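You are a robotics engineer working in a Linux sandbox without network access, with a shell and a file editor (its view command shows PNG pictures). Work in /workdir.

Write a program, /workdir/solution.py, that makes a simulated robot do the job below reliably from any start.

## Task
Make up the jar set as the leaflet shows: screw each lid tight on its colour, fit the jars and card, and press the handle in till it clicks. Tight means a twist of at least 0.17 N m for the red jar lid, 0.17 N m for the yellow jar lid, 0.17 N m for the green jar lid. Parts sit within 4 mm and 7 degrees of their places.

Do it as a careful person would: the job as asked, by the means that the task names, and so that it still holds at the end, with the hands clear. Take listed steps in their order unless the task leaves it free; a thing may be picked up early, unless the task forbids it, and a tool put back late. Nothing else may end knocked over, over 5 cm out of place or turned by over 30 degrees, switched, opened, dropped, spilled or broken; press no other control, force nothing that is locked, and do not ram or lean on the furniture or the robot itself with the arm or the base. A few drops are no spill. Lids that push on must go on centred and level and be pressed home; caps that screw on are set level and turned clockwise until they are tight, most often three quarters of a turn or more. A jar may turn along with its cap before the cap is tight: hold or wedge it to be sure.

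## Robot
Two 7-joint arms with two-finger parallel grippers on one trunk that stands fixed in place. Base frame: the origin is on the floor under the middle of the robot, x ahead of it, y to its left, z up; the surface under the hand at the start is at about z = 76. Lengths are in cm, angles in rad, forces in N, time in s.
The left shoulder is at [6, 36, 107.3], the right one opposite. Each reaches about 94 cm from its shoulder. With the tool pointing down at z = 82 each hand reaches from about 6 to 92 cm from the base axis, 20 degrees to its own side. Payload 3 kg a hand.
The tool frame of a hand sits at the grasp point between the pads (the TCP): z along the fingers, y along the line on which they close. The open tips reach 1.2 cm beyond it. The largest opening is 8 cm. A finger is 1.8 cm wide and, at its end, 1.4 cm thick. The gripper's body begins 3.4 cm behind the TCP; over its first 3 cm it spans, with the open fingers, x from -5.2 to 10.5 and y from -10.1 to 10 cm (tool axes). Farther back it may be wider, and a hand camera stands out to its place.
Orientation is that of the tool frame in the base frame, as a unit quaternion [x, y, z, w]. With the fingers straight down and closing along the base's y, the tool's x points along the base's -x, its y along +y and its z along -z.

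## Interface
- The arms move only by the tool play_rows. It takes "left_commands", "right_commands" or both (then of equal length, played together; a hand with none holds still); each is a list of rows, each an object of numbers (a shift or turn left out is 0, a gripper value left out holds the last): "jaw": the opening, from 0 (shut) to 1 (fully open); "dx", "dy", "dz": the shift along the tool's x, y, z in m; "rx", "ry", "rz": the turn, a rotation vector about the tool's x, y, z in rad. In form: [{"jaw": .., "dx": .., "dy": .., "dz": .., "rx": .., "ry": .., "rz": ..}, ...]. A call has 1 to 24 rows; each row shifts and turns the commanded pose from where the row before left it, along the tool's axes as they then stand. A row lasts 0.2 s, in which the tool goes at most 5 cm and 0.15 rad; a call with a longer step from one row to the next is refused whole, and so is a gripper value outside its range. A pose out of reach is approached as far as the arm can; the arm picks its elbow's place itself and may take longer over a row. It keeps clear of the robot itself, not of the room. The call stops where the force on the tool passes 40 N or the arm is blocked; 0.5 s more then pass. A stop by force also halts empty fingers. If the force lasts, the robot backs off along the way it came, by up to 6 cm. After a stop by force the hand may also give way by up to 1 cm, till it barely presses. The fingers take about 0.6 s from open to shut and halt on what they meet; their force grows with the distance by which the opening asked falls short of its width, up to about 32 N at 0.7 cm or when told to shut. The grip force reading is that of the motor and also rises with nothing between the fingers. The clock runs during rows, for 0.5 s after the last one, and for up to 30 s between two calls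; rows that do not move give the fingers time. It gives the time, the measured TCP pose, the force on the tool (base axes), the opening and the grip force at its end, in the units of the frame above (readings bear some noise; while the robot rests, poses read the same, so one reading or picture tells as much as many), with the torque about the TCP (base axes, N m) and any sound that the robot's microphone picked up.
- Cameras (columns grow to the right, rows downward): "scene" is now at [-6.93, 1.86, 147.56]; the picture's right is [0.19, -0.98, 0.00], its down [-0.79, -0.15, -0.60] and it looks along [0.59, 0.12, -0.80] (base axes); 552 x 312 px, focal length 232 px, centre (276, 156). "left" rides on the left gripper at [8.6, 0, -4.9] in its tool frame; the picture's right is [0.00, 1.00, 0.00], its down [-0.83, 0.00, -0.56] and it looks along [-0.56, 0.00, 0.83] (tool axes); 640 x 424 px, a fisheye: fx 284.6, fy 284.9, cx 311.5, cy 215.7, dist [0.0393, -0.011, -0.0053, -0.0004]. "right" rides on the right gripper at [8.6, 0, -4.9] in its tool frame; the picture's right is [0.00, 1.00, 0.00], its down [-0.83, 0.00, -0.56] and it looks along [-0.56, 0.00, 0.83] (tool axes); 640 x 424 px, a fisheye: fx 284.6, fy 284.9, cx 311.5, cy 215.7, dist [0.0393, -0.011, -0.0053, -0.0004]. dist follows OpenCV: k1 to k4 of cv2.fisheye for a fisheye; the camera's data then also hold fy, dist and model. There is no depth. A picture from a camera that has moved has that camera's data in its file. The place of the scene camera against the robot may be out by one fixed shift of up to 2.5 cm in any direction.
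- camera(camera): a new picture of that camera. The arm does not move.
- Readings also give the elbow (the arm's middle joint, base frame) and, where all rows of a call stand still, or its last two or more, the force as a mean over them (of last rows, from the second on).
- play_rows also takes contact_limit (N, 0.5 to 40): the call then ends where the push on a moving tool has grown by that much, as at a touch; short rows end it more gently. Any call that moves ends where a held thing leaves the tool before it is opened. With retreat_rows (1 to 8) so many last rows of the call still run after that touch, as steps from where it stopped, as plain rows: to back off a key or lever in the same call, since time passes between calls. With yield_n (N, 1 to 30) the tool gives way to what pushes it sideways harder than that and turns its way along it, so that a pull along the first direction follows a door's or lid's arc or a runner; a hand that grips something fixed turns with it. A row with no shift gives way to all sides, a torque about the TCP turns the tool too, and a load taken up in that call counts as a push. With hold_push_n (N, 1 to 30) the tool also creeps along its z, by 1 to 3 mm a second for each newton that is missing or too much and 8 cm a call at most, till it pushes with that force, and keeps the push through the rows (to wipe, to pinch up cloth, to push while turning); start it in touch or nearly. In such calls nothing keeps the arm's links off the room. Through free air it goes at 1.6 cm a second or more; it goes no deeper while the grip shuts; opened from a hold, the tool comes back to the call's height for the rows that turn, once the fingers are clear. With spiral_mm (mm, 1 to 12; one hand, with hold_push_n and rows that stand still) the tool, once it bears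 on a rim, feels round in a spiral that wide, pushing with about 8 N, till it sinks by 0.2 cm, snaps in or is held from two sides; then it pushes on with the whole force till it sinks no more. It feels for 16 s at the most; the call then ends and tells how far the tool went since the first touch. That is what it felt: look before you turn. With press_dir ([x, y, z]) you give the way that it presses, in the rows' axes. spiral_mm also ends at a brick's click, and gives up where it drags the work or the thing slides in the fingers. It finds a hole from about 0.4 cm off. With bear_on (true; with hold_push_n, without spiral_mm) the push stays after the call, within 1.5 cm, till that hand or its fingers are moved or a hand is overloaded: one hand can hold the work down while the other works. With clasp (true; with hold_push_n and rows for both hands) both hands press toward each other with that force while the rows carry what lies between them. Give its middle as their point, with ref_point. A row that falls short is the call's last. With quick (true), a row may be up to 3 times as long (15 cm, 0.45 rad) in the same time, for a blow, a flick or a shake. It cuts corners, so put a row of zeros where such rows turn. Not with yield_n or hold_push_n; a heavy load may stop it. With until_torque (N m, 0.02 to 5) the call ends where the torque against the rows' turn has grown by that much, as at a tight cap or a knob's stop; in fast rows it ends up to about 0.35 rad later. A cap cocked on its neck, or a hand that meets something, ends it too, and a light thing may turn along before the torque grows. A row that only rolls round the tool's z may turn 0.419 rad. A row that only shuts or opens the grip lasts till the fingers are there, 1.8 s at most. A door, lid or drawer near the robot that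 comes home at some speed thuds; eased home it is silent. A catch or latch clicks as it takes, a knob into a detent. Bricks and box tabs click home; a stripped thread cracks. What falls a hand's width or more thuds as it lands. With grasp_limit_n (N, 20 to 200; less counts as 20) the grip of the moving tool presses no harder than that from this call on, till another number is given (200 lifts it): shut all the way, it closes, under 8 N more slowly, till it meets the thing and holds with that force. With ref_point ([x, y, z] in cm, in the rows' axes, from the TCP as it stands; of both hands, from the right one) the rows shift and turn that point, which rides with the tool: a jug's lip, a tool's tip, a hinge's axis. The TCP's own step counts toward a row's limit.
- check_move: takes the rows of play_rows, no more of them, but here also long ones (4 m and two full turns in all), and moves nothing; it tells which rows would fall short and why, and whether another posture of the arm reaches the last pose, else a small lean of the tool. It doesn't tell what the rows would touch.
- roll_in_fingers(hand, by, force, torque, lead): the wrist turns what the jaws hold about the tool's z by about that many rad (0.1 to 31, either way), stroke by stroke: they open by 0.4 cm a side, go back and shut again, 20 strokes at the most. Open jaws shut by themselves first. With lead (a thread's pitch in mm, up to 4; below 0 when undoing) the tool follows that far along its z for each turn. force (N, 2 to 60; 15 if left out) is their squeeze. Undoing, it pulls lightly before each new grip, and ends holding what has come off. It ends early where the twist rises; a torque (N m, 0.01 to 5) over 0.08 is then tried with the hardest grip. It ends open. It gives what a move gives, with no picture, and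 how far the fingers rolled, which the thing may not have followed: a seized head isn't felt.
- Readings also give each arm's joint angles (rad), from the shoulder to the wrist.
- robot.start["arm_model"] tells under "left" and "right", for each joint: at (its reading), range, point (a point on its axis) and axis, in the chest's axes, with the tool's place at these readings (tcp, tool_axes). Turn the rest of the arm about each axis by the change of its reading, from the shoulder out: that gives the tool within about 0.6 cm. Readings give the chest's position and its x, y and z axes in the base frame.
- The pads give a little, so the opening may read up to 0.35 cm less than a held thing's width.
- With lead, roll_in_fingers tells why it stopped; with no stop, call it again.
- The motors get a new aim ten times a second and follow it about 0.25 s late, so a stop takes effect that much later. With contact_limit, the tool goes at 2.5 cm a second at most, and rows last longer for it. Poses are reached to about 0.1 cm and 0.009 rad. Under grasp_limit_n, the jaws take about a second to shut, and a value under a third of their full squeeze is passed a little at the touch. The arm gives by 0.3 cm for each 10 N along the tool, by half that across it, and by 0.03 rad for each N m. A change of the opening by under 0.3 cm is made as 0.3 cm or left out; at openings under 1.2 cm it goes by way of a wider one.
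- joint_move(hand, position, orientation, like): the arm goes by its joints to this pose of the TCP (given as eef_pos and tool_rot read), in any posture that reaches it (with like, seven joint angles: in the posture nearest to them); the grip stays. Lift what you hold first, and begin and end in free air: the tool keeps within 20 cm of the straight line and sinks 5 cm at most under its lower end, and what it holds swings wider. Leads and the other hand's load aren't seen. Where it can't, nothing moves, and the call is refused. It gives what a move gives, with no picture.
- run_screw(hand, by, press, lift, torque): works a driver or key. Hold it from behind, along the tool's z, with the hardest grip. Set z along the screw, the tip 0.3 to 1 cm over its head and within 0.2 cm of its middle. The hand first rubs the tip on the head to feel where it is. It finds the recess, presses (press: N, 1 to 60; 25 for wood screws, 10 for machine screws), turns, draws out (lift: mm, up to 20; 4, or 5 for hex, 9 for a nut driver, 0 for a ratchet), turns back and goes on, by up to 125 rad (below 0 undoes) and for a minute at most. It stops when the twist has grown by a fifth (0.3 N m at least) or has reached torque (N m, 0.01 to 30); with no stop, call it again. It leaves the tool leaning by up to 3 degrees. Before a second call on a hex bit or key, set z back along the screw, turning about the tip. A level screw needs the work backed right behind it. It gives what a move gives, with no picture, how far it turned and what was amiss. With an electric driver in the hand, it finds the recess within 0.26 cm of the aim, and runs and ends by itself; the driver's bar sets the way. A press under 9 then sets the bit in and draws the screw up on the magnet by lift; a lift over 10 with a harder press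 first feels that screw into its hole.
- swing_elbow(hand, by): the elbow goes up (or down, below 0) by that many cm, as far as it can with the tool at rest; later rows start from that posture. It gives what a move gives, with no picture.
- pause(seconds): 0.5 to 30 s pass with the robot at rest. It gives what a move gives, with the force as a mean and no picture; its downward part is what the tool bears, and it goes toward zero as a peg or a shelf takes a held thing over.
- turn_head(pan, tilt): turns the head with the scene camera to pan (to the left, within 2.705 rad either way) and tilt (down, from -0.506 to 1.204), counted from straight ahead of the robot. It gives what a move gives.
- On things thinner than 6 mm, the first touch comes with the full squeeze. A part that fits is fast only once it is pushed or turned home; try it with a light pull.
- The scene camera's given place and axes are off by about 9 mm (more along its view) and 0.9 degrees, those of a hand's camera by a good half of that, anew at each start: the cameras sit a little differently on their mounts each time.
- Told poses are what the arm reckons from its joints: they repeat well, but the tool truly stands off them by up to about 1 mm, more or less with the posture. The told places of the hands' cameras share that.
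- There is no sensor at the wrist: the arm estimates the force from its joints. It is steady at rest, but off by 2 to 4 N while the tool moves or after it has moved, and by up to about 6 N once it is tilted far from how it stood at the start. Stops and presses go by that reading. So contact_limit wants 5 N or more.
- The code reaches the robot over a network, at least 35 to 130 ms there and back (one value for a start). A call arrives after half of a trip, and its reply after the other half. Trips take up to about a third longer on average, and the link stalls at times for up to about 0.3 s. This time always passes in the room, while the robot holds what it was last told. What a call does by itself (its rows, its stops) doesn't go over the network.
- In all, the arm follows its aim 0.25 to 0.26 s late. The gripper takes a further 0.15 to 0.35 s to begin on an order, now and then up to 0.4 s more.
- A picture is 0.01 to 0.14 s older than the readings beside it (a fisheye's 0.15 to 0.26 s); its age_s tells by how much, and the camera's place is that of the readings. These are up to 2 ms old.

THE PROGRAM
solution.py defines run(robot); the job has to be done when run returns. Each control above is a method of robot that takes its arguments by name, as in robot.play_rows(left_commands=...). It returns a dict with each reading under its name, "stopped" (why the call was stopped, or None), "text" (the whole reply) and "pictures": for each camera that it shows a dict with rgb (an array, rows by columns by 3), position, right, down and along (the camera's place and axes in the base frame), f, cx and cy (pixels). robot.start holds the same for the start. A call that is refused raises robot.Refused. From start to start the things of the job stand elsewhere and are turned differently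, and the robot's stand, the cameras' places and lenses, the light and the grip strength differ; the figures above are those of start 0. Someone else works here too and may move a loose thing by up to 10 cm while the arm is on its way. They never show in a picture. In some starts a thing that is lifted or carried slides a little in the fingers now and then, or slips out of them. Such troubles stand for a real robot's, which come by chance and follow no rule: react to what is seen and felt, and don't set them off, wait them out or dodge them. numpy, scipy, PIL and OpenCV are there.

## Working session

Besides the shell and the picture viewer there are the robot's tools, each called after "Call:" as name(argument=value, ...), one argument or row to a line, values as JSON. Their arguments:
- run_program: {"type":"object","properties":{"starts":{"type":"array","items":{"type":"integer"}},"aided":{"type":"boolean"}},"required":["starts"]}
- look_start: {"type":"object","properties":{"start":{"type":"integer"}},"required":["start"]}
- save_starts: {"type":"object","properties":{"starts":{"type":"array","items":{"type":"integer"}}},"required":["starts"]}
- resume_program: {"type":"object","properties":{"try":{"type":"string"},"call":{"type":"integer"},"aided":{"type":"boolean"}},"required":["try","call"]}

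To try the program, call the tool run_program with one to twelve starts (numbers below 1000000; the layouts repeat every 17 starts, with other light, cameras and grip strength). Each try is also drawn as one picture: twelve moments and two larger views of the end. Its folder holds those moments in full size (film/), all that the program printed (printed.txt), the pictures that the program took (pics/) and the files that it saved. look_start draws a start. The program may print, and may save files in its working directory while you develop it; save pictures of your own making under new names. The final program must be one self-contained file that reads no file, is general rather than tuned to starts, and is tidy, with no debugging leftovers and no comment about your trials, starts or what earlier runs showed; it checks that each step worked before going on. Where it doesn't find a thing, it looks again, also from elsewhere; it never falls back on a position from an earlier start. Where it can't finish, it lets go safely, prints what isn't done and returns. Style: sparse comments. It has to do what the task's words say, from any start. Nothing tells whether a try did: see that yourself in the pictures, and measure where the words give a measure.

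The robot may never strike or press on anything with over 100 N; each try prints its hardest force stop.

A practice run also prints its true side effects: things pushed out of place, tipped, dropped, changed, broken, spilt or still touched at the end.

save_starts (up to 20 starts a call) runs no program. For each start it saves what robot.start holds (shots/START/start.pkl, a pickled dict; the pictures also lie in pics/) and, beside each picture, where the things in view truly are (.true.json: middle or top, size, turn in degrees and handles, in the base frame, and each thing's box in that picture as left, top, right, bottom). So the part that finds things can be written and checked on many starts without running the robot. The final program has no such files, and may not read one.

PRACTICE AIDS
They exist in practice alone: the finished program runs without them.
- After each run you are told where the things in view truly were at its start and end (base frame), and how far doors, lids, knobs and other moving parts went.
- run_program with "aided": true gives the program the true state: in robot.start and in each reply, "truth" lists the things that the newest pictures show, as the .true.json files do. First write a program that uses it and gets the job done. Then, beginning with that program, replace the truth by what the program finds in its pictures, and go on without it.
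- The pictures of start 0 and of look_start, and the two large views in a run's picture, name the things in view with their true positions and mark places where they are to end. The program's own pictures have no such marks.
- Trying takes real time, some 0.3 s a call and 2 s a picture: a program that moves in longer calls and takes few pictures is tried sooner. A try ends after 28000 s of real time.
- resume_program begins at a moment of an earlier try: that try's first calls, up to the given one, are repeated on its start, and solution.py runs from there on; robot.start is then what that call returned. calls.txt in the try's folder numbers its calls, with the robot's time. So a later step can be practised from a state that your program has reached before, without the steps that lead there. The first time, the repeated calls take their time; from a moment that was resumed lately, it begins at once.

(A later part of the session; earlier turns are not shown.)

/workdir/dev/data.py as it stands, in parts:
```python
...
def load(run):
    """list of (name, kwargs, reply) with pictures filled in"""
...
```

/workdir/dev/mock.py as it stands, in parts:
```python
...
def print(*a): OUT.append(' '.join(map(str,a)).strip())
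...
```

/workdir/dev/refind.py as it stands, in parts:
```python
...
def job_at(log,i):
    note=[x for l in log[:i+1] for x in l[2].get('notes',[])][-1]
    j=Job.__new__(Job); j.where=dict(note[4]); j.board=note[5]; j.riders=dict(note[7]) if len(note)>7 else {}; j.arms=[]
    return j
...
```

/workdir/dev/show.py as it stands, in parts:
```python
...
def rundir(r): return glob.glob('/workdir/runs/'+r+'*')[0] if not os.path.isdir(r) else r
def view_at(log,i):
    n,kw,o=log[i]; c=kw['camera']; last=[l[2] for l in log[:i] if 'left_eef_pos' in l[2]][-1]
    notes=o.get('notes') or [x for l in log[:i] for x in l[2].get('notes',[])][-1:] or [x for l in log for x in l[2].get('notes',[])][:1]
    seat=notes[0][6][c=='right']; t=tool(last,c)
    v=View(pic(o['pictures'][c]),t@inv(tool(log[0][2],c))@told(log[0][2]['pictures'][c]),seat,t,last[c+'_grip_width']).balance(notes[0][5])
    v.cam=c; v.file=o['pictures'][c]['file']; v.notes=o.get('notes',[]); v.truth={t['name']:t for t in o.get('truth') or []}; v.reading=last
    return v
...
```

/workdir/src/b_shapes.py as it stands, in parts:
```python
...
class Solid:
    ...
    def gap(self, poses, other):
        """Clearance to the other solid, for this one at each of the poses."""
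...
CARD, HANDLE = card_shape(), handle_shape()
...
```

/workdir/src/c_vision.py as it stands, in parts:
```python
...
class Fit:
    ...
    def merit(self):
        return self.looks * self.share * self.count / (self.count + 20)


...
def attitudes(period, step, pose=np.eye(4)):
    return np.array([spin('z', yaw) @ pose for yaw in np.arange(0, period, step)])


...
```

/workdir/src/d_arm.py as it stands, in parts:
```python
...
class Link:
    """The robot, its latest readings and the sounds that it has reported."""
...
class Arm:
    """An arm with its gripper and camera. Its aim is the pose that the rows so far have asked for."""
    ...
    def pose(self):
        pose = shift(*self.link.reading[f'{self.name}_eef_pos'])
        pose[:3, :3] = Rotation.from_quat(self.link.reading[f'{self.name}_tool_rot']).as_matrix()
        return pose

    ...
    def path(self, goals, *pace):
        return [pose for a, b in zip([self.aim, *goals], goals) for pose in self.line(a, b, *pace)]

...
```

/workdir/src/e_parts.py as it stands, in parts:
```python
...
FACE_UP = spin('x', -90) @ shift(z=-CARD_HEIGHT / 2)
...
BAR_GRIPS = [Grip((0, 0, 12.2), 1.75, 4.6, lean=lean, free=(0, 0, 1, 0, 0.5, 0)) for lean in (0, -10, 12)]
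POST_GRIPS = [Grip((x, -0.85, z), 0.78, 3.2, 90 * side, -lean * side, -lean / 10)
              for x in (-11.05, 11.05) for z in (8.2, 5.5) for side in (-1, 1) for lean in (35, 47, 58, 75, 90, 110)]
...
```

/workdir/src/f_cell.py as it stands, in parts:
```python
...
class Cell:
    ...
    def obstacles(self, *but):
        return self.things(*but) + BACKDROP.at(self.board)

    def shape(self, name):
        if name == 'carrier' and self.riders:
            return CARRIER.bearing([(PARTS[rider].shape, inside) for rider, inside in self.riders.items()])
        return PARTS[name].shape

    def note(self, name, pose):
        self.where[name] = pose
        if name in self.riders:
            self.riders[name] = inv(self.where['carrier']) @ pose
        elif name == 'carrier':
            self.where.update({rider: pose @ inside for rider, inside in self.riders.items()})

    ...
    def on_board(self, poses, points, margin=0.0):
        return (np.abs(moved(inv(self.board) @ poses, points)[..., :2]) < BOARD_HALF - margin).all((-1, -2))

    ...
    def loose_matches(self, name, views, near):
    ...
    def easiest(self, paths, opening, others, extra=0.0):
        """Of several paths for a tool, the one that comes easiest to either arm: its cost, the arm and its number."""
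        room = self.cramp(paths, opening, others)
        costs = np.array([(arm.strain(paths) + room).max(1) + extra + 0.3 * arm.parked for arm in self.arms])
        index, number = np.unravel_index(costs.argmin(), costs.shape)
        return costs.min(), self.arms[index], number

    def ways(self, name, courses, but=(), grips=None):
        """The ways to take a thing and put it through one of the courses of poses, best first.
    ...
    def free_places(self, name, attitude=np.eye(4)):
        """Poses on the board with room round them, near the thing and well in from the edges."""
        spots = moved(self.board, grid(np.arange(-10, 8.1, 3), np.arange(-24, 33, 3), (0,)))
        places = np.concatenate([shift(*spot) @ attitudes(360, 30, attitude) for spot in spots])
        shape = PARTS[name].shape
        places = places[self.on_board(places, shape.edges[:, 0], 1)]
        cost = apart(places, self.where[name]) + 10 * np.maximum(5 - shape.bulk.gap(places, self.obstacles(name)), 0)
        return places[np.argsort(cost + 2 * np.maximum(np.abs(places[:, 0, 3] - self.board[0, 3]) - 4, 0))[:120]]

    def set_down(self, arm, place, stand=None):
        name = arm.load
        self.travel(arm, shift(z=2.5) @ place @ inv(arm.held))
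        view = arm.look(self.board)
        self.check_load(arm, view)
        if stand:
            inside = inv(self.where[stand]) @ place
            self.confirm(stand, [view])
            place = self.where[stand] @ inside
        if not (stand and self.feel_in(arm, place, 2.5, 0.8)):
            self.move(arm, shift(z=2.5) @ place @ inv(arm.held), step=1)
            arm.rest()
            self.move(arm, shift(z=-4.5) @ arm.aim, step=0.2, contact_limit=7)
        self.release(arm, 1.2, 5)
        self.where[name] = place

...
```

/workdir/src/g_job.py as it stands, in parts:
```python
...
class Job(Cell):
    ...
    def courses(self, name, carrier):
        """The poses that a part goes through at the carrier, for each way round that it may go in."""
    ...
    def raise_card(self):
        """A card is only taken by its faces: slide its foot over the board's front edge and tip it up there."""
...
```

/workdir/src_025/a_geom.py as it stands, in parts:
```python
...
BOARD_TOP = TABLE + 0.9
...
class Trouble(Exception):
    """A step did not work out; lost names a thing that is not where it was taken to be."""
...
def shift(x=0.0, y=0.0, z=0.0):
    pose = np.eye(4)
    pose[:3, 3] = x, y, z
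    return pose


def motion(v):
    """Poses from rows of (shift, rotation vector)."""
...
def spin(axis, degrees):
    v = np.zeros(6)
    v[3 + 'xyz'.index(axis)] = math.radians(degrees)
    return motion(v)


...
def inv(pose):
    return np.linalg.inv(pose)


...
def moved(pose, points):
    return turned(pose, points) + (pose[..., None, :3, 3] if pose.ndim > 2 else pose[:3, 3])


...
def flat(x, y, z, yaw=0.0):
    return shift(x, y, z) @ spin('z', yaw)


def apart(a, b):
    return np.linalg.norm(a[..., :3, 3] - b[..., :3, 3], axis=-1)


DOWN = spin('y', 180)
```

View /workdir/tmp/a.png

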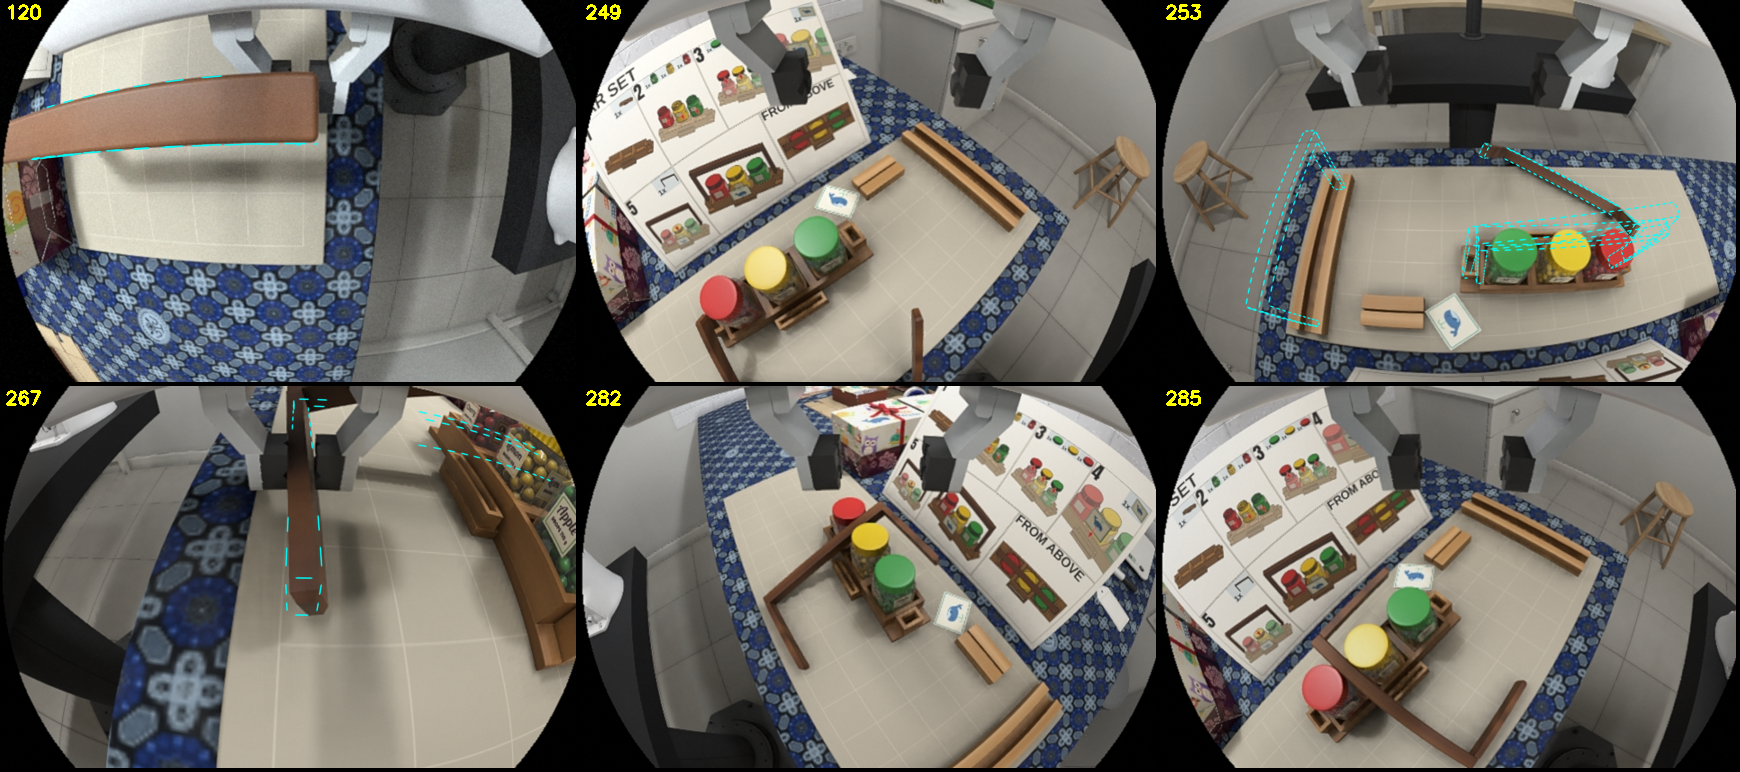

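```bash
cd /workdir && cat > dev/cardhyp.py <<'E'
import sys; sys.path.insert(0,'/workdir/dev')
from refind import *
log=load(rundir(sys.argv[1])); last=int(sys.argv[2])
calls=[i for i in range(last+1) if log[i][0]=='camera'][-3:]
views=[view_at(log,i) for i in calls]; j=job_at(log,calls[0])
T={}
for v in views: T.update(v.truth)
print(calls,T['whale card']['centre'],T['whale card']['tilt'])
for rep in range(2):
  for s in j.loose_matches('card',views,j.where['card']):
    print('%.2f/%d/%.2f merit %.3f'%(s.share,s.count,s.looks,s.merit()),'lean %.1f'%np.degrees(np.arccos(abs(s.pose[2,1]))),moved(s.pose,CARD.middle))
  print()
E
python dev/cardhyp.py 030_start115 76; python dev/cardhyp.py 030_start115 59;  python dev/cardhyp.py 029_start115 59; python dev/cardhyp.py 029_start115 77
```

```text
[70, 73, 76] [71.4, -7.5, 77.9] 90
0.95/141/0.97 merit 0.807 lean 15.5 [71.38 -7.51 78.04]
0.96/140/0.97 merit 0.812 lean 15.5 [71.38 -7.51 78.04]
0.96/138/0.97 merit 0.810 lean 15.6 [71.38 -7.51 78.04]
0.97/139/0.97 merit 0.817 lean 15.4 [71.38 -7.51 78.04]
0.77/118/0.96 merit 0.632 lean 27.4 [71.43 -7.48 78.07]
0.45/54/0.77 merit 0.255 lean 67.9 [71.56 -7.45 79.46]

0.95/141/0.97 merit 0.807 lean 15.5 [71.38 -7.51 78.04]
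0.95/141/0.97 merit 0.807 lean 15.6 [71.38 -7.51 78.04]
0.95/141/0.97 merit 0.807 lean 15.5 [71.38 -7.51 78.04]
0.95/141/0.97 merit 0.807 lean 15.5 [71.38 -7.51 78.04]
0.92/142/0.97 merit 0.782 lean 16.1 [71.37 -7.51 78.06]
0.41/49/0.81 merit 0.238 lean 57.4 [71.33 -7.33 78.3 ]

[52, 55, 59] [69.6, -8.6, 78.0] 78
0.99/134/0.97 merit 0.830 lean 14.1 [69.61 -8.57 78.09]
0.99/134/0.97 merit 0.830 lean 14.0 [69.61 -8.57 78.1 ]
0.99/131/0.97 merit 0.833 lean 14.0 [69.62 -8.57 78.09]
0.98/137/0.97 merit 0.826 lean 14.2 [69.61 -8.57 78.1 ]
0.65/95/0.97 merit 0.516 lean 22.0 [69.65 -8.5  78.12]
0.46/46/0.91 merit 0.289 lean 78.0 [69.03 -9.5  80.34]

0.99/136/0.97 merit 0.831 lean 14.0 [69.61 -8.57 78.09]
0.99/134/0.97 merit 0.830 lean 14.0 [69.61 -8.57 78.1 ]
0.99/131/0.97 merit 0.833 lean 14.1 [69.62 -8.57 78.09]
0.99/135/0.97 merit 0.837 lean 14.2 [69.61 -8.57 78.1 ]
0.58/73/0.91 merit 0.412 lean 39.8 [69.73 -8.63 78.15]
0.48/50/0.85 merit 0.288 lean 75.8 [69.41 -9.29 79.48]

[52, 55, 59] [56.2, -12.1, 77.0] 90
0.65/96/0.97 merit 0.523 lean 0.0 [ 56.25 -12.03  77.  ]
0.44/65/0.82 merit 0.277 lean 11.1 [ 56.17 -12.17  77.48]
0.66/97/0.97 merit 0.529 lean 0.0 [ 56.25 -12.03  77.  ]
0.65/95/0.97 merit 0.517 lean 0.0 [ 56.25 -12.03  77.  ]
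0.54/65/0.83 merit 0.345 lean 60.2 [ 57.04 -12.2   79.62]
0.41/47/0.86 merit 0.244 lean 75.7 [ 55.49 -11.7   78.58]

0.66/97/0.97 merit 0.529 lean 0.0 [ 56.25 -12.03  77.  ]
0.62/8/0.43 merit 0.075 lean 8.6 [73.21  4.56 78.83]
0.66/97/0.97 merit 0.529 lean 0.0 [ 56.25 -12.03  77.  ]
0.66/97/0.97 merit 0.529 lean 0.0 [ 56.25 -12.03  77.  ]
0.56/39/0.73 merit 0.268 lean 51.3 [ 75.4  -12.79  77.94]

[70, 73, 77] [45.6, -12.0, 76.9] 72
0.93/137/0.97 merit 0.787 lean 17.1 [ 45.57 -11.99  77.01]
0.81/119/0.85 merit 0.591 lean 17.1 [ 45.57 -11.99  77.  ]
0.93/137/0.97 merit 0.787 lean 17.2 [ 45.57 -11.99  77.01]
0.92/135/0.97 merit 0.774 lean 17.0 [ 45.57 -11.99  77.01]
0.45/52/0.86 merit 0.280 lean 61.8 [ 45.85 -11.85  77.93]
0.53/69/0.62 merit 0.256 lean 65.5 [ 44.46 -12.04  79.31]

0.93/137/0.97 merit 0.787 lean 17.0 [ 45.57 -11.99  77.01]
0.80/118/0.85 merit 0.584 lean 17.0 [ 45.57 -11.99  77.  ]
0.94/138/0.97 merit 0.793 lean 17.2 [ 45.57 -11.99  77.01]
0.93/137/0.97 merit 0.787 lean 17.1 [ 45.57 -11.99  77.01]
0.48/58/0.86 merit 0.305 lean 51.6 [ 45.6  -11.96  76.81]
0.52/57/0.56 merit 0.216 lean 74.5 [ 44.13 -11.34  79.34]
```

```bash
cd /workdir && cat dev/hfeas.py; python - <<'E'
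import sys; sys.path.insert(0,'dev')
from data import *
log=load('/workdir/runs/025_start113')
last=None
for i,(n,kw,o) in enumerate(log):
    for t in o.get('truth') or []:
        if t['name'] in('whale card',) and (t['centre'],t['tilt'])!=last: print(i,t['centre'],t['tilt'],t['yaw']); last=(t['centre'],t['tilt'])
print([(t['name'],t['centre']) for t in log[0][2]['truth'] if t['name'] in ('slotted block','wooden jar carrier','beige work board')])
E
```

```text
import sys; sys.path.insert(0,'/workdir/dev')
from mock import *
from mock import _p
_p(len(POST_GRIPS),[(g.pose[0,3].round(),g.pose[2,3].round(1),round(float(tilt_of(g.pose@DOWN))),round(float(g.pose[1,2]),1)) for g in POST_GRIPS if g.pose[0,3]>0])
rng=np.random.default_rng(1)
for r in data.surveys():
    n=int(r.split('start')[1])
    if n not in (0,1,5,9,12): continue
    st=pickle.load(open(f'/workdir/shots/{n}/start.pkl','rb')); j=M(Fake(st)); j.T=data.truths(data.load(r)); j.survey()
    for nm,p in PARTS.items():
        if p.seat is not None and nm!='handle': j.riders[nm]=p.seat
    j.note('carrier',j.where['carrier']); out=[]; t0=time.time()
    while len(out)<10:
        p=j.board@flat(rng.uniform(-6,6),rng.uniform(-27,-8),0,rng.choice([0,180])+rng.normal()*25)@shift(z=(h:=rng.choice([0,1,2])))@spin('x',h*9*rng.choice([-1,1]))@HANDLE_FLAT
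        if HANDLE.bulk.gap(p,j.obstacles('handle'))[0]<0: continue
        j.where['handle']=p
        w=j.ways('handle',j.free_places('handle')[:,None],grips=POST_GRIPS); w2=j.ways('handle',j.free_places('handle',HANDLE_FLAT)[:,None],grips=POST_GRIPS)
        out.append('y%d:%s/%s'%(yaw_of(p@inv(HANDLE_FLAT)),'%.1f'%w[0][0] if w else '-','%.1f'%w2[0][0] if w2 else '-'))
    _p(n,'%.0fs'%(time.time()-t0),*out)
0 [70.0, -10.0, 79.7] 0 -90.0
354 [70.0, -10.1, 79.7] 0 -90.0
376 [70.1, -10.1, 79.7] 0 -90.0
391 [70.0, -10.1, 79.7] 0 -90.0
415 [70.1, -10.1, 79.7] 0 -90.0
541 [67.2, -8.7, 78.3] 121 -90.0
542 [66.9, -8.7, 78.1] 119 -90.0
[('wooden jar carrier', [66.0, 20.5, 78.4]), ('slotted block', [70.0, -10.0, 77.7])]
```

```bash
cd /workdir && cat > dev/cfeas.py <<'E'
import sys; sys.path.insert(0,'/workdir/dev')
from refind import *
import pickle
_p=print
def print(*a): pass
class R:
    Refused=Exception
    def __init__(s,st): s.start=st
rng=np.random.default_rng(2); tot=[0,0]
class J(Job):
    def rub(s,arm,path,opening): s.n+=1
    def search(s,name):
        c=s.where['card']; m=moved(c,CARD.middle)
        heading=np.degrees(math.atan2(c[1,2],c[0,2]))
        flatp=flat(m[0],m[1],BOARD_TOP+0.1,heading-90)@FACE_UP
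        if (inv(s.board)@flatp@shift(z=2.3))[0,3]<-14.5: s.where['card']=flat(m[0],m[1],BOARD_TOP,heading-90)@spin('x',19)@FACE_UP
        elif CARD.bulk.gap(flatp,s.obstacles('card'))[0]>0: s.where['card']=flatp
        s.trace.append(np.round(moved(inv(s.board),m)[:2]))
        return []
    def lever_card(s,edge,o):
        corners=[shift(x-0.9,0,z+0.4) for x,z in ((-o-0.7,0),(-0.2,0.1))]
        paths=edge@np.array(corners)@attitudes(360,180)[:,None]@DOWN
        if s.easiest(shift(z=1)@paths,0,s.obstacles('card'))[0]>9: raise Trouble('lever')
        s.where['card']=edge@flat(-0.15,0,-0.9,-90)
        if not s.ways('card',s.courses('card',s.where['carrier']),['carrier']): raise Trouble('take')
    def drag(s,slide): s.note('carrier',slide[-1]); s.n+=10; return True
for d in sorted(glob.glob('/workdir/runs/025_*')):
    log=load(d); i=next(i for i,l in enumerate(log) for x in l[2].get('notes',[]) if len(x[7])==6)
    out=[]
    while len(out)<8:
        j=job_at(log,i); j.__class__=J; link=Link(R({**log[0][2]})); j.arms=[Arm(link,n) for n in ('left','right')]; j.n=0; j.trace=[]
        b=j.where['block'][:3,3]; xy=b[:2]+rng.normal(size=2)*(4,5); yaw=rng.uniform(0,360)
        p=flat(*xy,BOARD_TOP+0.1,yaw)@FACE_UP
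        if not j.on_board(p,CARD.middle[None],1): continue
        lean=CARD.bulk.gap(p,j.obstacles('card'))[0]<0
        if lean:
            way=(xy-b[:2])/np.linalg.norm(xy-b[:2])
            p=shift(*xy,BOARD_TOP+1.1)@motion([0,0,0,-0.4*way[1],0.4*way[0],0])@spin('z',yaw)@FACE_UP
            if not -0.2<CARD.bulk.gap(p,j.obstacles('card'))[0]<0.3: continue
        j.where['card']=p
        try: j.raise_card(); out.append(str(j.n)+'L'*int(lean)); tot[0]+=1
        except Trouble as t: out.append('['+'L'*int(lean)+str(t)[-12:]+str(np.round(moved(inv(j.board),np.append(xy,0))[:2]))+str(j.trace[-2:]).replace('array','').replace(' ','')+']')
        tot[1]+=1
    _p(d[-3:],np.round((inv(j.board)@j.where['carrier'])[:2,3]),*out)
_p(tot)
E
time python dev/cfeas.py
```

```text
   card at 12.01 -7.8 True
   slide right 0.9 [-14.99  -0.45] turn 8
   card at -2.85 2.9 False
   card at 20.50 -102.6 False
   slide right 1.9 [-4.5  0. ] turn 103
   card at 16.01 -102.6 True
   slide right 0.8 [-14.97  -1.94] turn 103
   card at 1.04 -8.1 True
   slide right 0.6 [-4.02 -0.44] turn 8
   card at -2.85 2.9 False
   card at 18.85 -21.4 False
   card at 14.37 -17.3 True
   slide right 0.9 [-17.34  -0.82] turn 17
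   card at -2.85 2.9 False
   card at 16.39 30.6 True
   slide right 1.7 [-19.37   1.26] turn -31
   card at -2.85 -2.9 False
   card at 14.75 29.8 True
   slide right 4.7 [-17.73   1.98] turn -30
   card at -2.85 -2.9 False
   card at 26.01 172.0 False
   card at 21.40 107.6 True
   slide right 2.9 [-20.32   1.65] turn -108
   card at 1.08 13.1 True
   slide right 0.6 [-4.06  0.63] turn -13
   card at -2.85 -2.9 False
103 [-3. 10.] 1 3L [L to slide it[  6. -26.][]] 1 1 1 [L to slide it[  9. -27.][]] 2
   card at 25.76 -67.3 True
   slide right 4.2 [-28.73 -11.69] turn 67
   card at -2.85 2.9 False
   card at 24.34 156.5 True
   slide right 0.9 [-22.1   -1.14] turn -156
   card at 2.24 62.0 True
   slide right 0.4 [-5.22  2.14] turn -62
   card at -2.85 -2.9 False
   card at 16.93 108.9 True
   slide right 0.6 [-15.84   1.58] turn -109
   card at 1.09 14.4 True
   slide left 0.5 [-4.07  0.68] turn -14
   card at -2.85 -2.9 False
   card at 21.37 121.0 True
   slide right 0.6 [-20.11   0.92] turn -121
   card at 1.26 26.4 True
   slide right 0.4 [-4.24  1.13] turn -26
   card at -2.85 -2.9 False
   card at 18.68 -39.4 True
   slide right 0.6 [-21.66  -1.6 ] turn 39
   card at -2.85 2.9 False
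   card at 19.29 57.2 False
   slide right 1.3 [-3.9   2.25] turn -57
   card at 15.37 57.2 True
   slide right 0.6 [-18.35   2.02] turn -57
   card at -2.85 -2.9 False
   card at 17.66 130.2 True
   slide left 0.9 [-16.21   1.5 ] turn -130
   card at 1.45 35.7 True
   slide left 0.6 [-4.43  1.45] turn -36
   card at -2.85 -2.9 False
   card at 24.87 50.9 True
   slide left 4.4 [-27.85   1.86] turn -51
   card at -2.85 -2.9 False
109 [-0.  8.] 1 2 2 2 1 2L 2 1
   card at 21.35 -142.2 True
   slide right 4.3 [-3.9  -2.25] turn 142
   card at 17.45 -142.2 True
   slide right 3.6 [-15.69  -1.87] turn 142
   card at 1.77 -47.6 True
   slide right 0.4 [-4.75 -1.81] turn 48
   card at -2.85 2.9 False
   card at 18.72 144.3 True
   slide right 4.9 [-16.89  -0.4 ] turn -144
   card at 1.83 49.8 True
   slide right 0.4 [-4.81  1.87] turn -50
   card at -2.85 -2.9 False
   card at 17.15 168.8 True
   slide left 1.4 [-14.45  -0.62] turn -169
   card at 2.70 74.3 True
   slide right 0.6 [-5.67  2.33] turn -74
   card at -2.85 -2.9 False
   card at 21.17 -104.3 False
   card at 28.81 -165.1 False
   card at 20.74 -153.4 False
   slide left 1.2 [-4.5  0. ] turn 153
   card at 16.40 -153.4 True
   slide left 1.1 [-14.27   4.47] turn 153
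   card at 2.13 -58.8 True
   slide right 0.5 [-5.11 -2.08] turn 59
   card at -2.85 2.9 False
   card at 26.56 169.8 True
   card at 21.97 173.0 False
112 [ 1. -5.] 3 2 2 [L to slide it[  6. -27.][]] [L to slide it[ 12. -27.][]] 3L [ to slide it[ 10. -13.][]] [L to slide it[  5. -26.][]]
   card at 23.12 22.9 True
   slide left 2.5 [-26.1   -0.32] turn -23
   card at -2.85 -2.9 False
   card at 25.15 -32.8 True
   slide right 2.0 [-28.13   2.89] turn 33
   card at -2.85 2.9 False
   card at 17.78 9.4 True
   slide right 0.8 [-20.75   0.42] turn -9
   card at -2.85 -2.9 False
   card at 17.47 -100.2 True
   slide right 0.7 [-16.44  -2.09] turn 100
   card at 1.03 -5.6 True
   slide right 0.3 [-4.01 -0.35] turn 6
   card at -2.85 2.9 False
   card at 15.27 -31.7 True
   slide left 1.1 [-18.24  -1.38] turn 32
   card at -2.85 2.9 False
   card at 24.34 -73.8 False
   card at 26.52 -106.6 True
   slide right 1.7 [-25.44  -1.8 ] turn 107
   card at 1.07 -12.0 True
   slide right 0.4 [-4.05 -0.61] turn 12
   card at -2.85 2.9 False
   card at 16.92 19.4 True
   slide right 0.7 [-19.89   0.82] turn -19
   card at -2.85 -2.9 False
113 [ 2. 10.] 1 1 1 2 1 [L to slide it[ 10. -26.][]] 2 1
   card at 18.53 63.1 False
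   slide right 1.9 [-4.5  0. ] turn -63
   card at 14.02 63.1 True
   slide left 0.9 [-17.     2.15] turn -63
   card at -2.85 -2.9 False
   card at 18.46 40.5 False
   slide right 5.0 [-3.9   2.25] turn -41
   card at 14.42 40.5 True
   slide left 3.3 [-17.4    2.14] turn -41
   card at -2.85 -2.9 False
   card at 22.60 88.8 False
   slide right 3.8 [-4.5  0. ] turn -89
   card at 18.10 88.8 True
   slide right 2.1 [-21.07   2.39] turn -89
   card at -2.85 -2.9 False
   card at 24.99 0.3 False
   card at 17.69 18.9 False
   slide right 2.3 [-3.9  -2.25] turn -19
   card at 13.77 18.9 True
   slide right 0.8 [-16.75   0.84] turn -19
   card at -2.85 -2.9 False
   card at 19.60 106.2 True
   slide left 6.8 [-18.54   9.39] turn -106
   card at 1.07 11.6 True
   slide left 0.6 [-4.04  0.57] turn -12
   card at -2.85 -2.9 False
   card at 20.53 19.9 False
   card at 19.98 -113.7 False
   slide right 0.5 [-4.5  0. ] turn 114
   card at 15.48 -113.7 True
   slide right 0.6 [-14.33  -1.37] turn 114
   card at 1.15 -19.2 True
   slide left 0.6 [-4.12 -0.87] turn 19
   card at -2.85 2.9 False
114 [ 4. -0.] 2L 2L 2L [L to slide it[ 13. -27.][]] 2L 2 [L to slide it[  8. -27.][]] 3L
   card at 24.08 -56.2 False
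   card at 16.72 110.5 True
   slide left 1.3 [-15.61   2.79] turn -111
   card at 1.11 16.0 True
   slide right 0.4 [-4.09  0.74] turn -16
   card at -2.85 -2.9 False
   card at 21.70 6.7 False
   slide right 3.2 [3.9  2.25] turn -7
   card at 25.60 6.7 True
   card at 18.42 -127.9 True
   slide right 4.3 [-17.02   6.15] turn 128
   card at 1.40 -33.4 True
   slide right 0.4 [-4.38 -1.39] turn 33
   card at -2.85 2.9 False
   card at 18.65 -77.9 False
   slide right 0.9 [-3.9  -2.25] turn 78
   card at 14.72 -77.9 True
   slide right 0.5 [-17.7   -2.38] turn 78
   card at -2.85 2.9 False
   card at 18.90 -77.2 False
   slide right 1.1 [-4.5  0. ] turn 77
   card at 14.40 -77.2 True
   slide left 1.6 [-17.37  -2.38] turn 77
   card at -2.85 2.9 False
   card at 21.61 148.5 False
   slide right 2.2 [-3.9  -2.25] turn -149
   card at 17.87 148.5 True
   slide right 1.5 [-15.9    0.27] turn -149
   card at 1.97 54.0 True
   slide right 0.5 [-4.95  1.97] turn -54
   card at -2.85 -2.9 False
   card at 25.41 -14.2 False
115 [ 4. -0.] [L to slide it[ 11. -15.][]] 2 [L to slide it[  9. -15.][([13.,-13.])]] 2 2L 2L 3L [L to slide it[ 13. -27.][]]
   card at 26.45 -70.7 False
   slide left 4.0 [-2.25  3.9 ] turn 71
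   card at 24.18 -70.7 True
   slide left 1.1 [-27.15  -2.31] turn 71
   card at -2.85 2.9 False
   card at 24.98 84.3 True
   slide left 1.7 [-27.96   2.38] turn -84
   card at -2.85 -2.9 False
   card at 16.94 -169.8 True
   slide left 0.7 [-14.21   1.81] turn 170
   card at 2.73 -75.2 True
   slide right 0.5 [-5.71 -2.34] turn 75
   card at -2.85 2.9 False
   card at 17.63 171.4 True
   slide right 0.7 [-14.83  -1.9 ] turn -171
   card at 2.80 76.8 True
   slide left 0.5 [-5.77  2.35] turn -77
   card at -2.85 -2.9 False
   card at 21.56 67.6 False
   slide left 2.3 [0.  4.5] turn -68
   card at 21.51 67.6 True
   slide left 0.9 [-24.49   2.22] turn -68
   card at -2.85 -2.9 False
   card at 19.56 -178.6 True
   slide left 1.2 [-16.48   3.09] turn 179
   card at 3.08 -84.1 True
   slide left 0.6 [-6.06 -2.41] turn 84
   card at -2.85 2.9 False
   card at 27.36 -77.9 False
   slide left 3.1 [-2.25  3.9 ] turn 78
   card at 25.10 -77.9 True
   slide right 2.1 [-28.07  -2.39] turn 78
   card at -2.85 2.9 False
   card at 25.30 72.8 False
116 [-6. 23.] 2L 1 2 2 2L 2 2L [L to slide it[ 11. -27.][]]
   card at 13.26 5.9 True
   slide right 0.7 [-16.23   0.31] turn -6
   card at -2.85 -2.9 False
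   card at 15.46 -8.7 True
   slide left 1.4 [-18.44  -0.5 ] turn 9
   card at -2.85 2.9 False
   card at 24.15 -95.1 False
   slide left 3.8 [-2.25  3.9 ] turn 95
   card at 21.92 -95.1 True
   slide right 3.7 [-20.89  -7.13] turn 95
   card at 1.02 -0.6 True
   slide right 0.4 [-4.   -0.06] turn 1
   card at -2.85 0.6 False
   card at 18.21 39.1 False
   slide left 1.8 [-4.5  0. ] turn -39
   card at 13.59 39.1 True
   slide left 2.0 [-16.57   1.53] turn -39
   card at -2.85 -2.9 False
   card at 18.18 -122.9 True
   slide right 0.7 [-16.89  -0.87] turn 123
   card at 1.30 -28.3 True
   slide right 0.4 [-4.27 -1.22] turn 28
   card at -2.85 2.9 False
   card at 19.43 61.8 False
   slide right 3.6 [-4.5  0. ] turn -62
   card at 14.91 61.8 True
   slide left 0.8 [-17.89   2.1 ] turn -62
   card at -2.85 -2.9 False
   card at 22.68 26.8 True
   card at 16.85 -67.3 True
   slide left 1.5 [-19.83  -2.28] turn 67
   card at -2.85 2.9 False
117 [-0. -1.] 1 1 3L 2L 2 2L [ to slide it[10. -9.][]] 1
   card at 27.48 -122.5 False
   card at 11.72 -79.8 True
   slide left 2.4 [-14.69  -2.35] turn 80
   card at -2.85 2.9 False
   card at 27.45 157.1 True
   card at 13.29 47.5 True
   slide right 0.8 [-16.26   1.84] turn -47
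   card at -2.85 -2.9 False
   card at 18.35 117.8 True
   slide right 1.3 [-17.14   1.16] turn -118
   card at 1.21 23.2 True
   slide right 0.5 [-4.18  1.03] turn -23
   card at -2.85 -2.9 False
   card at 18.13 85.2 True
   card at 25.09 1.3 False
   card at 21.15 22.2 False
118 [ 2. -5.] [L to slide it[ 12. -15.][]] 1 [ to slide it[ 11. -13.][]] 1 2 [ to slide it[  4. -13.][]] [L to slide it[ 13. -26.][]] [L to slide it[  9. -27.][]]
   card at 18.15 -3.3 False
   slide right 4.4 [-3.9  -2.25] turn 3
   card at 14.19 -3.3 True
   slide right 0.8 [-17.16  -0.33] turn 3
   card at -2.85 2.9 False
   card at 20.54 107.7 False
   slide right 1.4 [-4.5  0. ] turn -108
   card at 16.07 107.7 True
   slide left 0.7 [-14.99   1.6 ] turn -108
   card at 1.08 13.2 True
   slide left 0.5 [-4.06  0.62] turn -13
   card at -2.85 -2.9 False
   card at 25.50 131.8 False
   card at 16.97 66.1 True
   slide left 3.3 [-19.95   2.12] turn -66
   card at -2.85 -2.9 False
   card at 18.92 -153.1 True
   slide left 0.9 [-16.81   3.66] turn 153
   card at 2.12 -58.6 True
   slide left 0.5 [-5.09 -2.1 ] turn 59
   card at -2.85 2.9 False
   card at 20.81 -157.5 False
   slide left 0.8 [-4.5  0. ] turn 158
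   card at 16.48 -157.5 True
   slide left 1.0 [-14.21   4.63] turn 158
   card at 2.28 -63.0 True
   slide left 0.6 [-5.25 -2.19] turn 63
   card at -2.85 2.9 False
   card at 25.96 -34.3 False
   card at 26.85 -85.2 False
119 [4. 0.] 2L 3L [L to slide it[ 10. -26.][]] 1 2 3L [L to slide it[ 13. -14.][]] [L to slide it[ 13. -27.][]]
   card at 22.89 77.8 True
   slide right 2.9 [-25.86   0.84] turn -78
   card at -2.85 -2.9 False
   card at 17.55 -159.8 True
   slide left 2.2 [-15.15   5.63] turn 160
   card at 2.36 -65.3 True
   slide left 0.4 [-5.35 -2.14] turn 65
   card at -2.85 2.9 False
   card at 17.28 -160.9 True
   slide left 0.7 [-14.86   2.94] turn 161
   card at 2.40 -66.4 True
   slide left 0.4 [-5.39 -2.16] turn 66
   card at -2.85 2.9 False
   card at 20.77 142.2 False
   card at 21.80 152.6 False
   slide left 1.5 [-3.9   2.25] turn -153
   card at 17.91 152.6 True
   slide left 2.0 [-15.79   2.37] turn -153
   card at 2.10 58.1 True
   slide left 0.4 [-5.06  2.13] turn -58
   card at -2.85 -2.9 False
   card at 23.67 -100.6 False
   slide right 2.8 [-2.25  3.9 ] turn 101
   card at 21.42 -100.6 True
   slide right 3.5 [-20.42  -4.36] turn 101
   card at 1.03 -6.1 True
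   slide right 0.3 [-4.01 -0.31] turn 6
   card at -2.85 2.9 False
   card at 22.08 134.5 False
   slide right 3.3 [-4.5  0. ] turn -134
   card at 17.66 134.5 True
   slide left 0.6 [-16.09   1.72] turn -134
   card at 1.56 39.9 True
   slide left 0.4 [-4.52  1.65] turn -40
   card at -2.85 -2.9 False
   card at 18.68 -119.7 True
   slide right 0.7 [-17.45  -0.81] turn 120
   card at 1.24 -25.1 True
   slide right 0.3 [-4.22 -1.04] turn 25
   card at -2.85 2.9 False
122 [-4. -0.] 1 2 2 [L to slide it[  4. -26.][]] 3L 3L 3L 2
   card at 18.60 96.7 True
   card at 16.00 -77.3 True
   slide right 5.6 [-18.98   5.14] turn 77
   card at -2.85 2.9 False
   card at 20.27 -180.0 True
   slide right 5.0 [-17.14   8.28] turn 180
   card at 3.14 -85.4 True
   slide right 0.7 [-6.11 -2.41] turn 85
   card at -2.85 2.9 False
   card at 22.63 139.3 False
   slide left 4.4 [-3.9   2.25] turn -139
   card at 18.85 139.3 True
   slide left 1.2 [-17.17  -0.13] turn -139
   card at 1.69 44.7 True
   slide left 0.6 [-4.66  1.73] turn -45
   card at -2.85 -2.9 False
   card at 24.91 -113.8 False
   card at 27.69 108.5 False
   card at 19.13 -160.2 True
   slide right 5.5 [-16.76   8.21] turn 160
   card at 2.37 -65.7 True
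   slide right 0.7 [-5.35 -2.21] turn 66
   card at -2.85 2.9 False
   card at 21.14 -96.0 False
   slide left 5.1 [-4.5  0. ] turn 96
   card at 16.65 -96.0 True
   slide left 1.2 [-15.63  -2.24] turn 96
   card at 1.02 -1.4 True
   slide left 0.6 [-4.   -0.12] turn 1
   card at -2.85 1.4 False
124 [-0.  2.] [ to slide it[  4. -27.][]] 1 2 3L [L to slide it[ 10. -27.][]] [L to slide it[ 13. -26.][]] 2 3L
[70, 96]
real	0m8.017s
user	0m7.631s
sys	0m0.560s
```

```bash
cd /workdir && sed -i 's/^_p=print$/_p=print; import refind; refind.print=lambda *a: None/' dev/cfeas.py && python - <<'E'
s=open('src/f_cell.py').read()
a=s.index("        cost = apart(places, self.where[name]) + 10"); b=s.index("    def set_down")
s=s[:a]+"""        room = shape.bulk.gap(places, self.obstacles(name))
        if room.max() < 1.5:
            raise Trouble(f'there is no free place for the {name}')
        cost = apart(places, self.where[name]) + 10 * np.maximum(5 - room, 0)
        cost += 2 * np.maximum(np.abs(places[:, 0, 3] - self.board[0, 3]) - 4, 0)
        return places[room >= 1.5][np.argsort(cost[room >= 1.5])[:120]]

"""+s[b:]
open('src/f_cell.py','w').write(s)
s=open('src/e_parts.py').read()
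s=s.replace("90 * side, -lean * side, -lean / 10)","90 * side, -lean * side, -lean / 10, None)")
open('src/e_parts.py','w').write(s)
E
./build.sh; cp -r src src_031
```

```text
1815 solution.py
```

Call:
run_program(
  starts=[113,114,119,124,122,108],
  aided=true,
)

```text
start 113: the program ran to its end; ended at 692 s after 470 calls; force stops 0; side effects: none; picture: runs/031_start113/film.png
truly, at the start (base frame, cm): wooden jar carrier middle [66.0, 20.5, 78.4], turned 66.0 degrees; red sweet jar middle [63.3, 37.7, 80.5], turned -166.0 degrees; yellow sweet jar middle [64.6, 47.9, 80.5], turned 6.0 degrees; green sweet jar middle [47.5, 25.4, 80.5], turned 165.0 degrees; whale card middle [70.0, -10.0, 79.7], turned -90.0 degrees; red jar lid middle [62.2, -1.9, 77.7], turned -32.0 degrees; yellow jar lid middle [52.9, 1.9, 77.7], turned 161.0 degrees; green jar lid middle [44.6, -8.6, 77.4], turned 14.0 degrees; carrying handle middle [61.5, -21.5, 83.8], turned 0.0 degrees; handle holder middle [61.5, -21.5, 77.9], turned 0.0 degrees; slotted block middle [70.0, -10.0, 77.7], turned -90.0 degrees; leaflet middle [86.9, 3.9, 89.3], turned -91.0 degrees
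truly, at the end (base frame, cm): wooden jar carrier middle [63.3, 20.5, 78.4], turned 58.0 degrees; red sweet jar middle [59.1, 15.4, 81.3], turned 147.0 degrees; yellow sweet jar middle [62.4, 21.0, 81.3], turned -32.0 degrees; green sweet jar middle [65.9, 26.6, 81.3], turned 146.0 degrees; whale card middle [66.4, 18.5, 80.0], turned 58.0 degrees; red jar lid middle [59.1, 15.4, 84.5], turned -118.0 degrees; yellow jar lid middle [62.4, 21.0, 84.5], turned 87.0 degrees; green jar lid middle [65.9, 26.6, 84.5], turned -15.0 degrees; carrying handle middle [62.5, 21.0, 84.1], turned 59.0 degrees
truly, parts that move: upper blank right front tab turns from 90 (shut) to 0 (open) degrees: -0 at the start, -0 to -0 on the way, -0 at the end

start 114: the program ran to its end; ended at 642 s after 464 calls; force stops 0; side effects: none; picture: runs/031_start114/film.png
truly, at the start (base frame, cm): wooden jar carrier middle [57.8, 3.4, 78.4], turned -90.0 degrees; red sweet jar middle [45.4, 37.8, 80.5], turned -172.0 degrees; yellow sweet jar middle [59.7, 22.3, 80.5], turned 63.0 degrees; green sweet jar middle [42.0, 30.3, 80.5], turned 81.0 degrees; whale card middle [64.2, -17.6, 79.7], turned -90.0 degrees; red jar lid middle [52.1, -21.4, 77.7], turned -160.0 degrees; yellow jar lid middle [41.6, -12.5, 77.7], turned 92.0 degrees; green jar lid middle [46.3, -1.9, 77.7], turned 96.0 degrees; carrying handle middle [55.7, -29.1, 83.8], turned 0.0 degrees; handle holder middle [55.7, -29.1, 77.9], turned 0.0 degrees; slotted block middle [64.2, -17.6, 77.7], turned -90.0 degrees; gift with a red bow middle [81.0, 35.7, 85.9], turned -89.0 degrees; beige work board middle [54.7, 3.4, 76.4], turned -90.0 degrees; leaflet middle [82.3, 2.9, 89.3],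 turned -87.0 degrees; maroon gift middle [81.1, 35.9, 79.2], turned -91.0 degrees
truly, at the end (base frame, cm): wooden jar carrier middle [57.0, 3.6, 78.4], turned -103.0 degrees; red sweet jar middle [59.4, 9.8, 81.3], turned 164.0 degrees; yellow sweet jar middle [57.9, 3.4, 81.3], turned 75.0 degrees; green sweet jar middle [56.4, -3.0, 81.3], turned 75.0 degrees; whale card middle [53.5, 4.5, 80.0], turned -103.0 degrees; red jar lid middle [59.4, 9.8, 84.5], turned 133.0 degrees; yellow jar lid middle [57.9, 3.4, 84.5], turned 27.0 degrees; green jar lid middle [56.4, -3.0, 84.5], turned -31.0 degrees; carrying handle middle [58.0, 3.4, 84.1], turned 77.0 degrees; handle holder middle [55.7, -29.1, 77.9], turned 0.0 degrees

start 119: the program ran to its end; ended at 757 s after 537 calls; force stops 0; side effects: none; picture: runs/031_start119/film.png
truly, at the start (base frame, cm): wooden jar carrier middle [53.3, 7.9, 78.4], turned -90.0 degrees; red sweet jar middle [52.3, 28.0, 80.5], turned -107.0 degrees; yellow sweet jar middle [42.7, 1.1, 80.5], turned 119.0 degrees; green sweet jar middle [36.5, 39.6, 80.5], turned -97.0 degrees; whale card middle [59.8, -13.1, 79.7], turned -90.0 degrees; red jar lid middle [52.0, -12.6, 77.7], turned 91.0 degrees; yellow jar lid middle [41.6, 9.5, 77.7], turned 118.0 degrees; green jar lid middle [34.5, -5.5, 77.4], turned 179.0 degrees; carrying handle middle [51.3, -24.6, 83.8], turned 0.0 degrees; gift with a red bow middle [76.0, 35.7, 85.9], turned -89.0 degrees; maroon gift middle [76.1, 35.9, 79.2], turned -91.0 degrees; handle holder middle [51.3, -24.6, 77.9], turned 0.0 degrees; slotted block middle [59.8, -13.1, 77.7], turned -90.0 degrees; beige work board middle [50.3, 7.9, 76.4], turned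 -90.0 degrees; leaflet middle [76.5, -0.9, 89.3], turned -89.0 degrees; gift with a pink bow middle [95.3, 35.5, 85.9], turned -91.0 degrees
truly, at the end (base frame, cm): wooden jar carrier middle [52.9, 7.8, 78.4], turned -94.0 degrees; red sweet jar middle [54.3, 14.4, 81.3], turned -95.0 degrees; yellow sweet jar middle [53.8, 7.8, 81.3], turned 85.0 degrees; green sweet jar middle [53.4, 1.2, 81.3], turned 175.0 degrees; whale card middle [49.4, 8.1, 80.0], turned -94.0 degrees; red jar lid middle [54.3, 14.4, 84.5], turned 91.0 degrees; yellow jar lid middle [53.8, 7.8, 84.5], turned 6.0 degrees; green jar lid middle [53.4, 1.2, 84.5], turned 88.0 degrees; carrying handle middle [53.9, 7.7, 84.1], turned 86.0 degrees; handle holder middle [51.4, -24.6, 77.9], turned 0.0 degrees
[448] card: it does not go into its slot

start 124: the program ran to its end; ended at 756 s after 512 calls; force stops 0; side effects: none; picture: runs/031_start124/film.png
truly, at the start (base frame, cm): wooden jar carrier middle [69.9, 16.9, 78.4], turned -5.0 degrees; red sweet jar middle [60.9, 58.8, 78.5], turned -156.0 degrees; yellow sweet jar middle [62.8, 29.3, 80.5], turned 36.0 degrees; green sweet jar middle [76.9, 34.2, 80.5], turned -138.0 degrees; whale card middle [80.0, -5.0, 79.7], turned -90.0 degrees; red jar lid middle [60.0, 5.4, 77.7], turned 175.0 degrees; yellow jar lid middle [68.9, 0.0, 77.7], turned 36.0 degrees; green jar lid middle [54.5, -8.4, 77.4], turned 35.0 degrees; carrying handle middle [71.5, -16.5, 83.8], turned 0.0 degrees; beige work board middle [70.5, 16.0, 76.4], turned -90.0 degrees; handle holder middle [71.5, -16.5, 77.9], turned 0.0 degrees
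truly, at the end (base frame, cm): wooden jar carrier middle [67.3, 12.7, 78.4], turned -11.0 degrees; red sweet jar middle [61.0, 14.9, 81.3], turned 76.0 degrees; yellow sweet jar middle [67.4, 13.6, 81.3], turned 79.0 degrees; green sweet jar middle [74.0, 12.3, 81.3], turned 167.0 degrees; whale card middle [66.5, 9.1, 80.0], turned -11.0 degrees; red jar lid middle [61.0, 14.9, 84.5], turned 89.0 degrees; yellow jar lid middle [67.4, 13.6, 84.5], turned -32.0 degrees; green jar lid middle [74.0, 12.3, 84.5], turned -12.0 degrees; carrying handle middle [67.5, 13.6, 84.1], turned -11.0 degrees
[319] green lid: it slipped from the fingers

start 122: the program ran to its end; ended at 732 s after 512 calls; force stops 0; side effects: none; picture: runs/031_start122/film.png
truly, at the start (base frame, cm): wooden jar carrier middle [46.0, 17.8, 78.4], turned 167.0 degrees; red sweet jar middle [37.4, 40.8, 80.5], turned 87.0 degrees; yellow sweet jar middle [42.4, 33.2, 80.5], turned 75.0 degrees; green sweet jar middle [57.9, 40.2, 80.5], turned 50.0 degrees; whale card middle [59.1, -3.7, 79.7], turned -90.0 degrees; red jar lid middle [34.3, 1.4, 77.5], turned 42.0 degrees; yellow jar lid middle [55.7, 29.3, 77.7], turned 32.0 degrees; green jar lid middle [46.7, -0.2, 77.7], turned -101.0 degrees; carrying handle middle [50.5, -15.1, 83.8], turned 0.0 degrees; handle holder middle [50.5, -15.1, 77.9], turned 0.0 degrees; slotted block middle [59.1, -3.7, 77.7], turned -90.0 degrees; beige work board middle [49.8, 17.4, 76.4], turned -90.0 degrees; leaflet middle [76.3, 11.7, 89.3], turned -89.0 degrees
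truly, at the end (base frame, cm): wooden jar carrier middle [46.7, 19.0, 78.4], turned 153.0 degrees; red sweet jar middle [52.2, 15.1, 81.3], turned 60.0 degrees; yellow sweet jar middle [46.3, 18.1, 81.3], turned 60.0 degrees; green sweet jar middle [40.4, 21.2, 81.3], turned -29.0 degrees; whale card middle [48.5, 22.2, 80.0], turned 153.0 degrees; red jar lid middle [52.2, 15.1, 84.5], turned -24.0 degrees; yellow jar lid middle [46.3, 18.1, 84.5], turned -50.0 degrees; green jar lid middle [40.4, 21.2, 84.5], turned -172.0 degrees; carrying handle middle [46.3, 18.1, 84.1], turned -27.0 degrees; beige work board middle [49.8, 17.3, 76.4], turned -90.0 degrees
truly, parts that move: upper blank right front tab turns from 90 (shut) to 0 (open) degrees: -0 at the start, -0 to -0 on the way, -0 at the end
[61] yellow jar: it slipped from the fingers
[230] yellow lid: the fingers closed to 0.0 cm

start 108: the program ran to its end; ended at 668 s after 450 calls; force stops 0; side effects: none; picture: runs/031_start108/film.png
truly, at the start (base frame, cm): wooden jar carrier middle [51.0, 10.4, 78.4], turned -11.0 degrees; red sweet jar middle [54.2, 30.3, 80.5], turned -97.0 degrees; yellow sweet jar middle [64.4, 35.2, 80.5], turned 125.0 degrees; green sweet jar middle [60.8, 50.0, 80.5], turned -168.0 degrees; whale card middle [64.7, -7.9, 79.7], turned -90.0 degrees; red jar lid middle [46.1, -12.2, 77.7], turned 92.0 degrees; yellow jar lid middle [39.4, -2.4, 77.4], turned -66.0 degrees; green jar lid middle [51.7, -0.9, 77.7], turned 87.0 degrees; carrying handle middle [56.1, -19.3, 83.8], turned 0.0 degrees; handle holder middle [56.1, -19.3, 77.9], turned 0.0 degrees; slotted block middle [64.7, -7.9, 77.7], turned -90.0 degrees; gift with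 a red bow middle [81.0, 40.7, 85.9], turned -89.0 degrees; beige work board middle [55.3, 13.2, 76.4], turned -90.0 degrees; leaflet middle [82.5, 5.8, 89.3], turned -91.0 degrees; maroon gift middle [81.1, 40.9, 79.2], turned -90.0 degrees
truly, at the end (base frame, cm): wooden jar carrier middle [50.8, 10.3, 78.4], turned -16.0 degrees; red sweet jar middle [44.7, 13.1, 81.3], turned -108.0 degrees; yellow sweet jar middle [51.0, 11.2, 81.3], turned 72.0 degrees; green sweet jar middle [57.3, 9.4, 81.3], turned 163.0 degrees; whale card middle [49.7, 6.9, 80.0], turned -16.0 degrees; red jar lid middle [44.7, 13.1, 84.5], turned 125.0 degrees; yellow jar lid middle [51.0, 11.2, 84.5], turned -108.0 degrees; green jar lid middle [57.3, 9.4, 84.5], turned 109.0 degrees; carrying handle middle [51.0, 11.2, 84.1], turned -16.0 degrees
truly, parts that move: upper blank right front tab turns from 90 (shut) to 0 (open) degrees: -0 at the start, -0 to -0 on the way, -0 at the end; lower blank right front tab turns from 90 (shut) to 0 (open) degrees: -0 at the start, -0 to -0 on the way, -0 at the end
```

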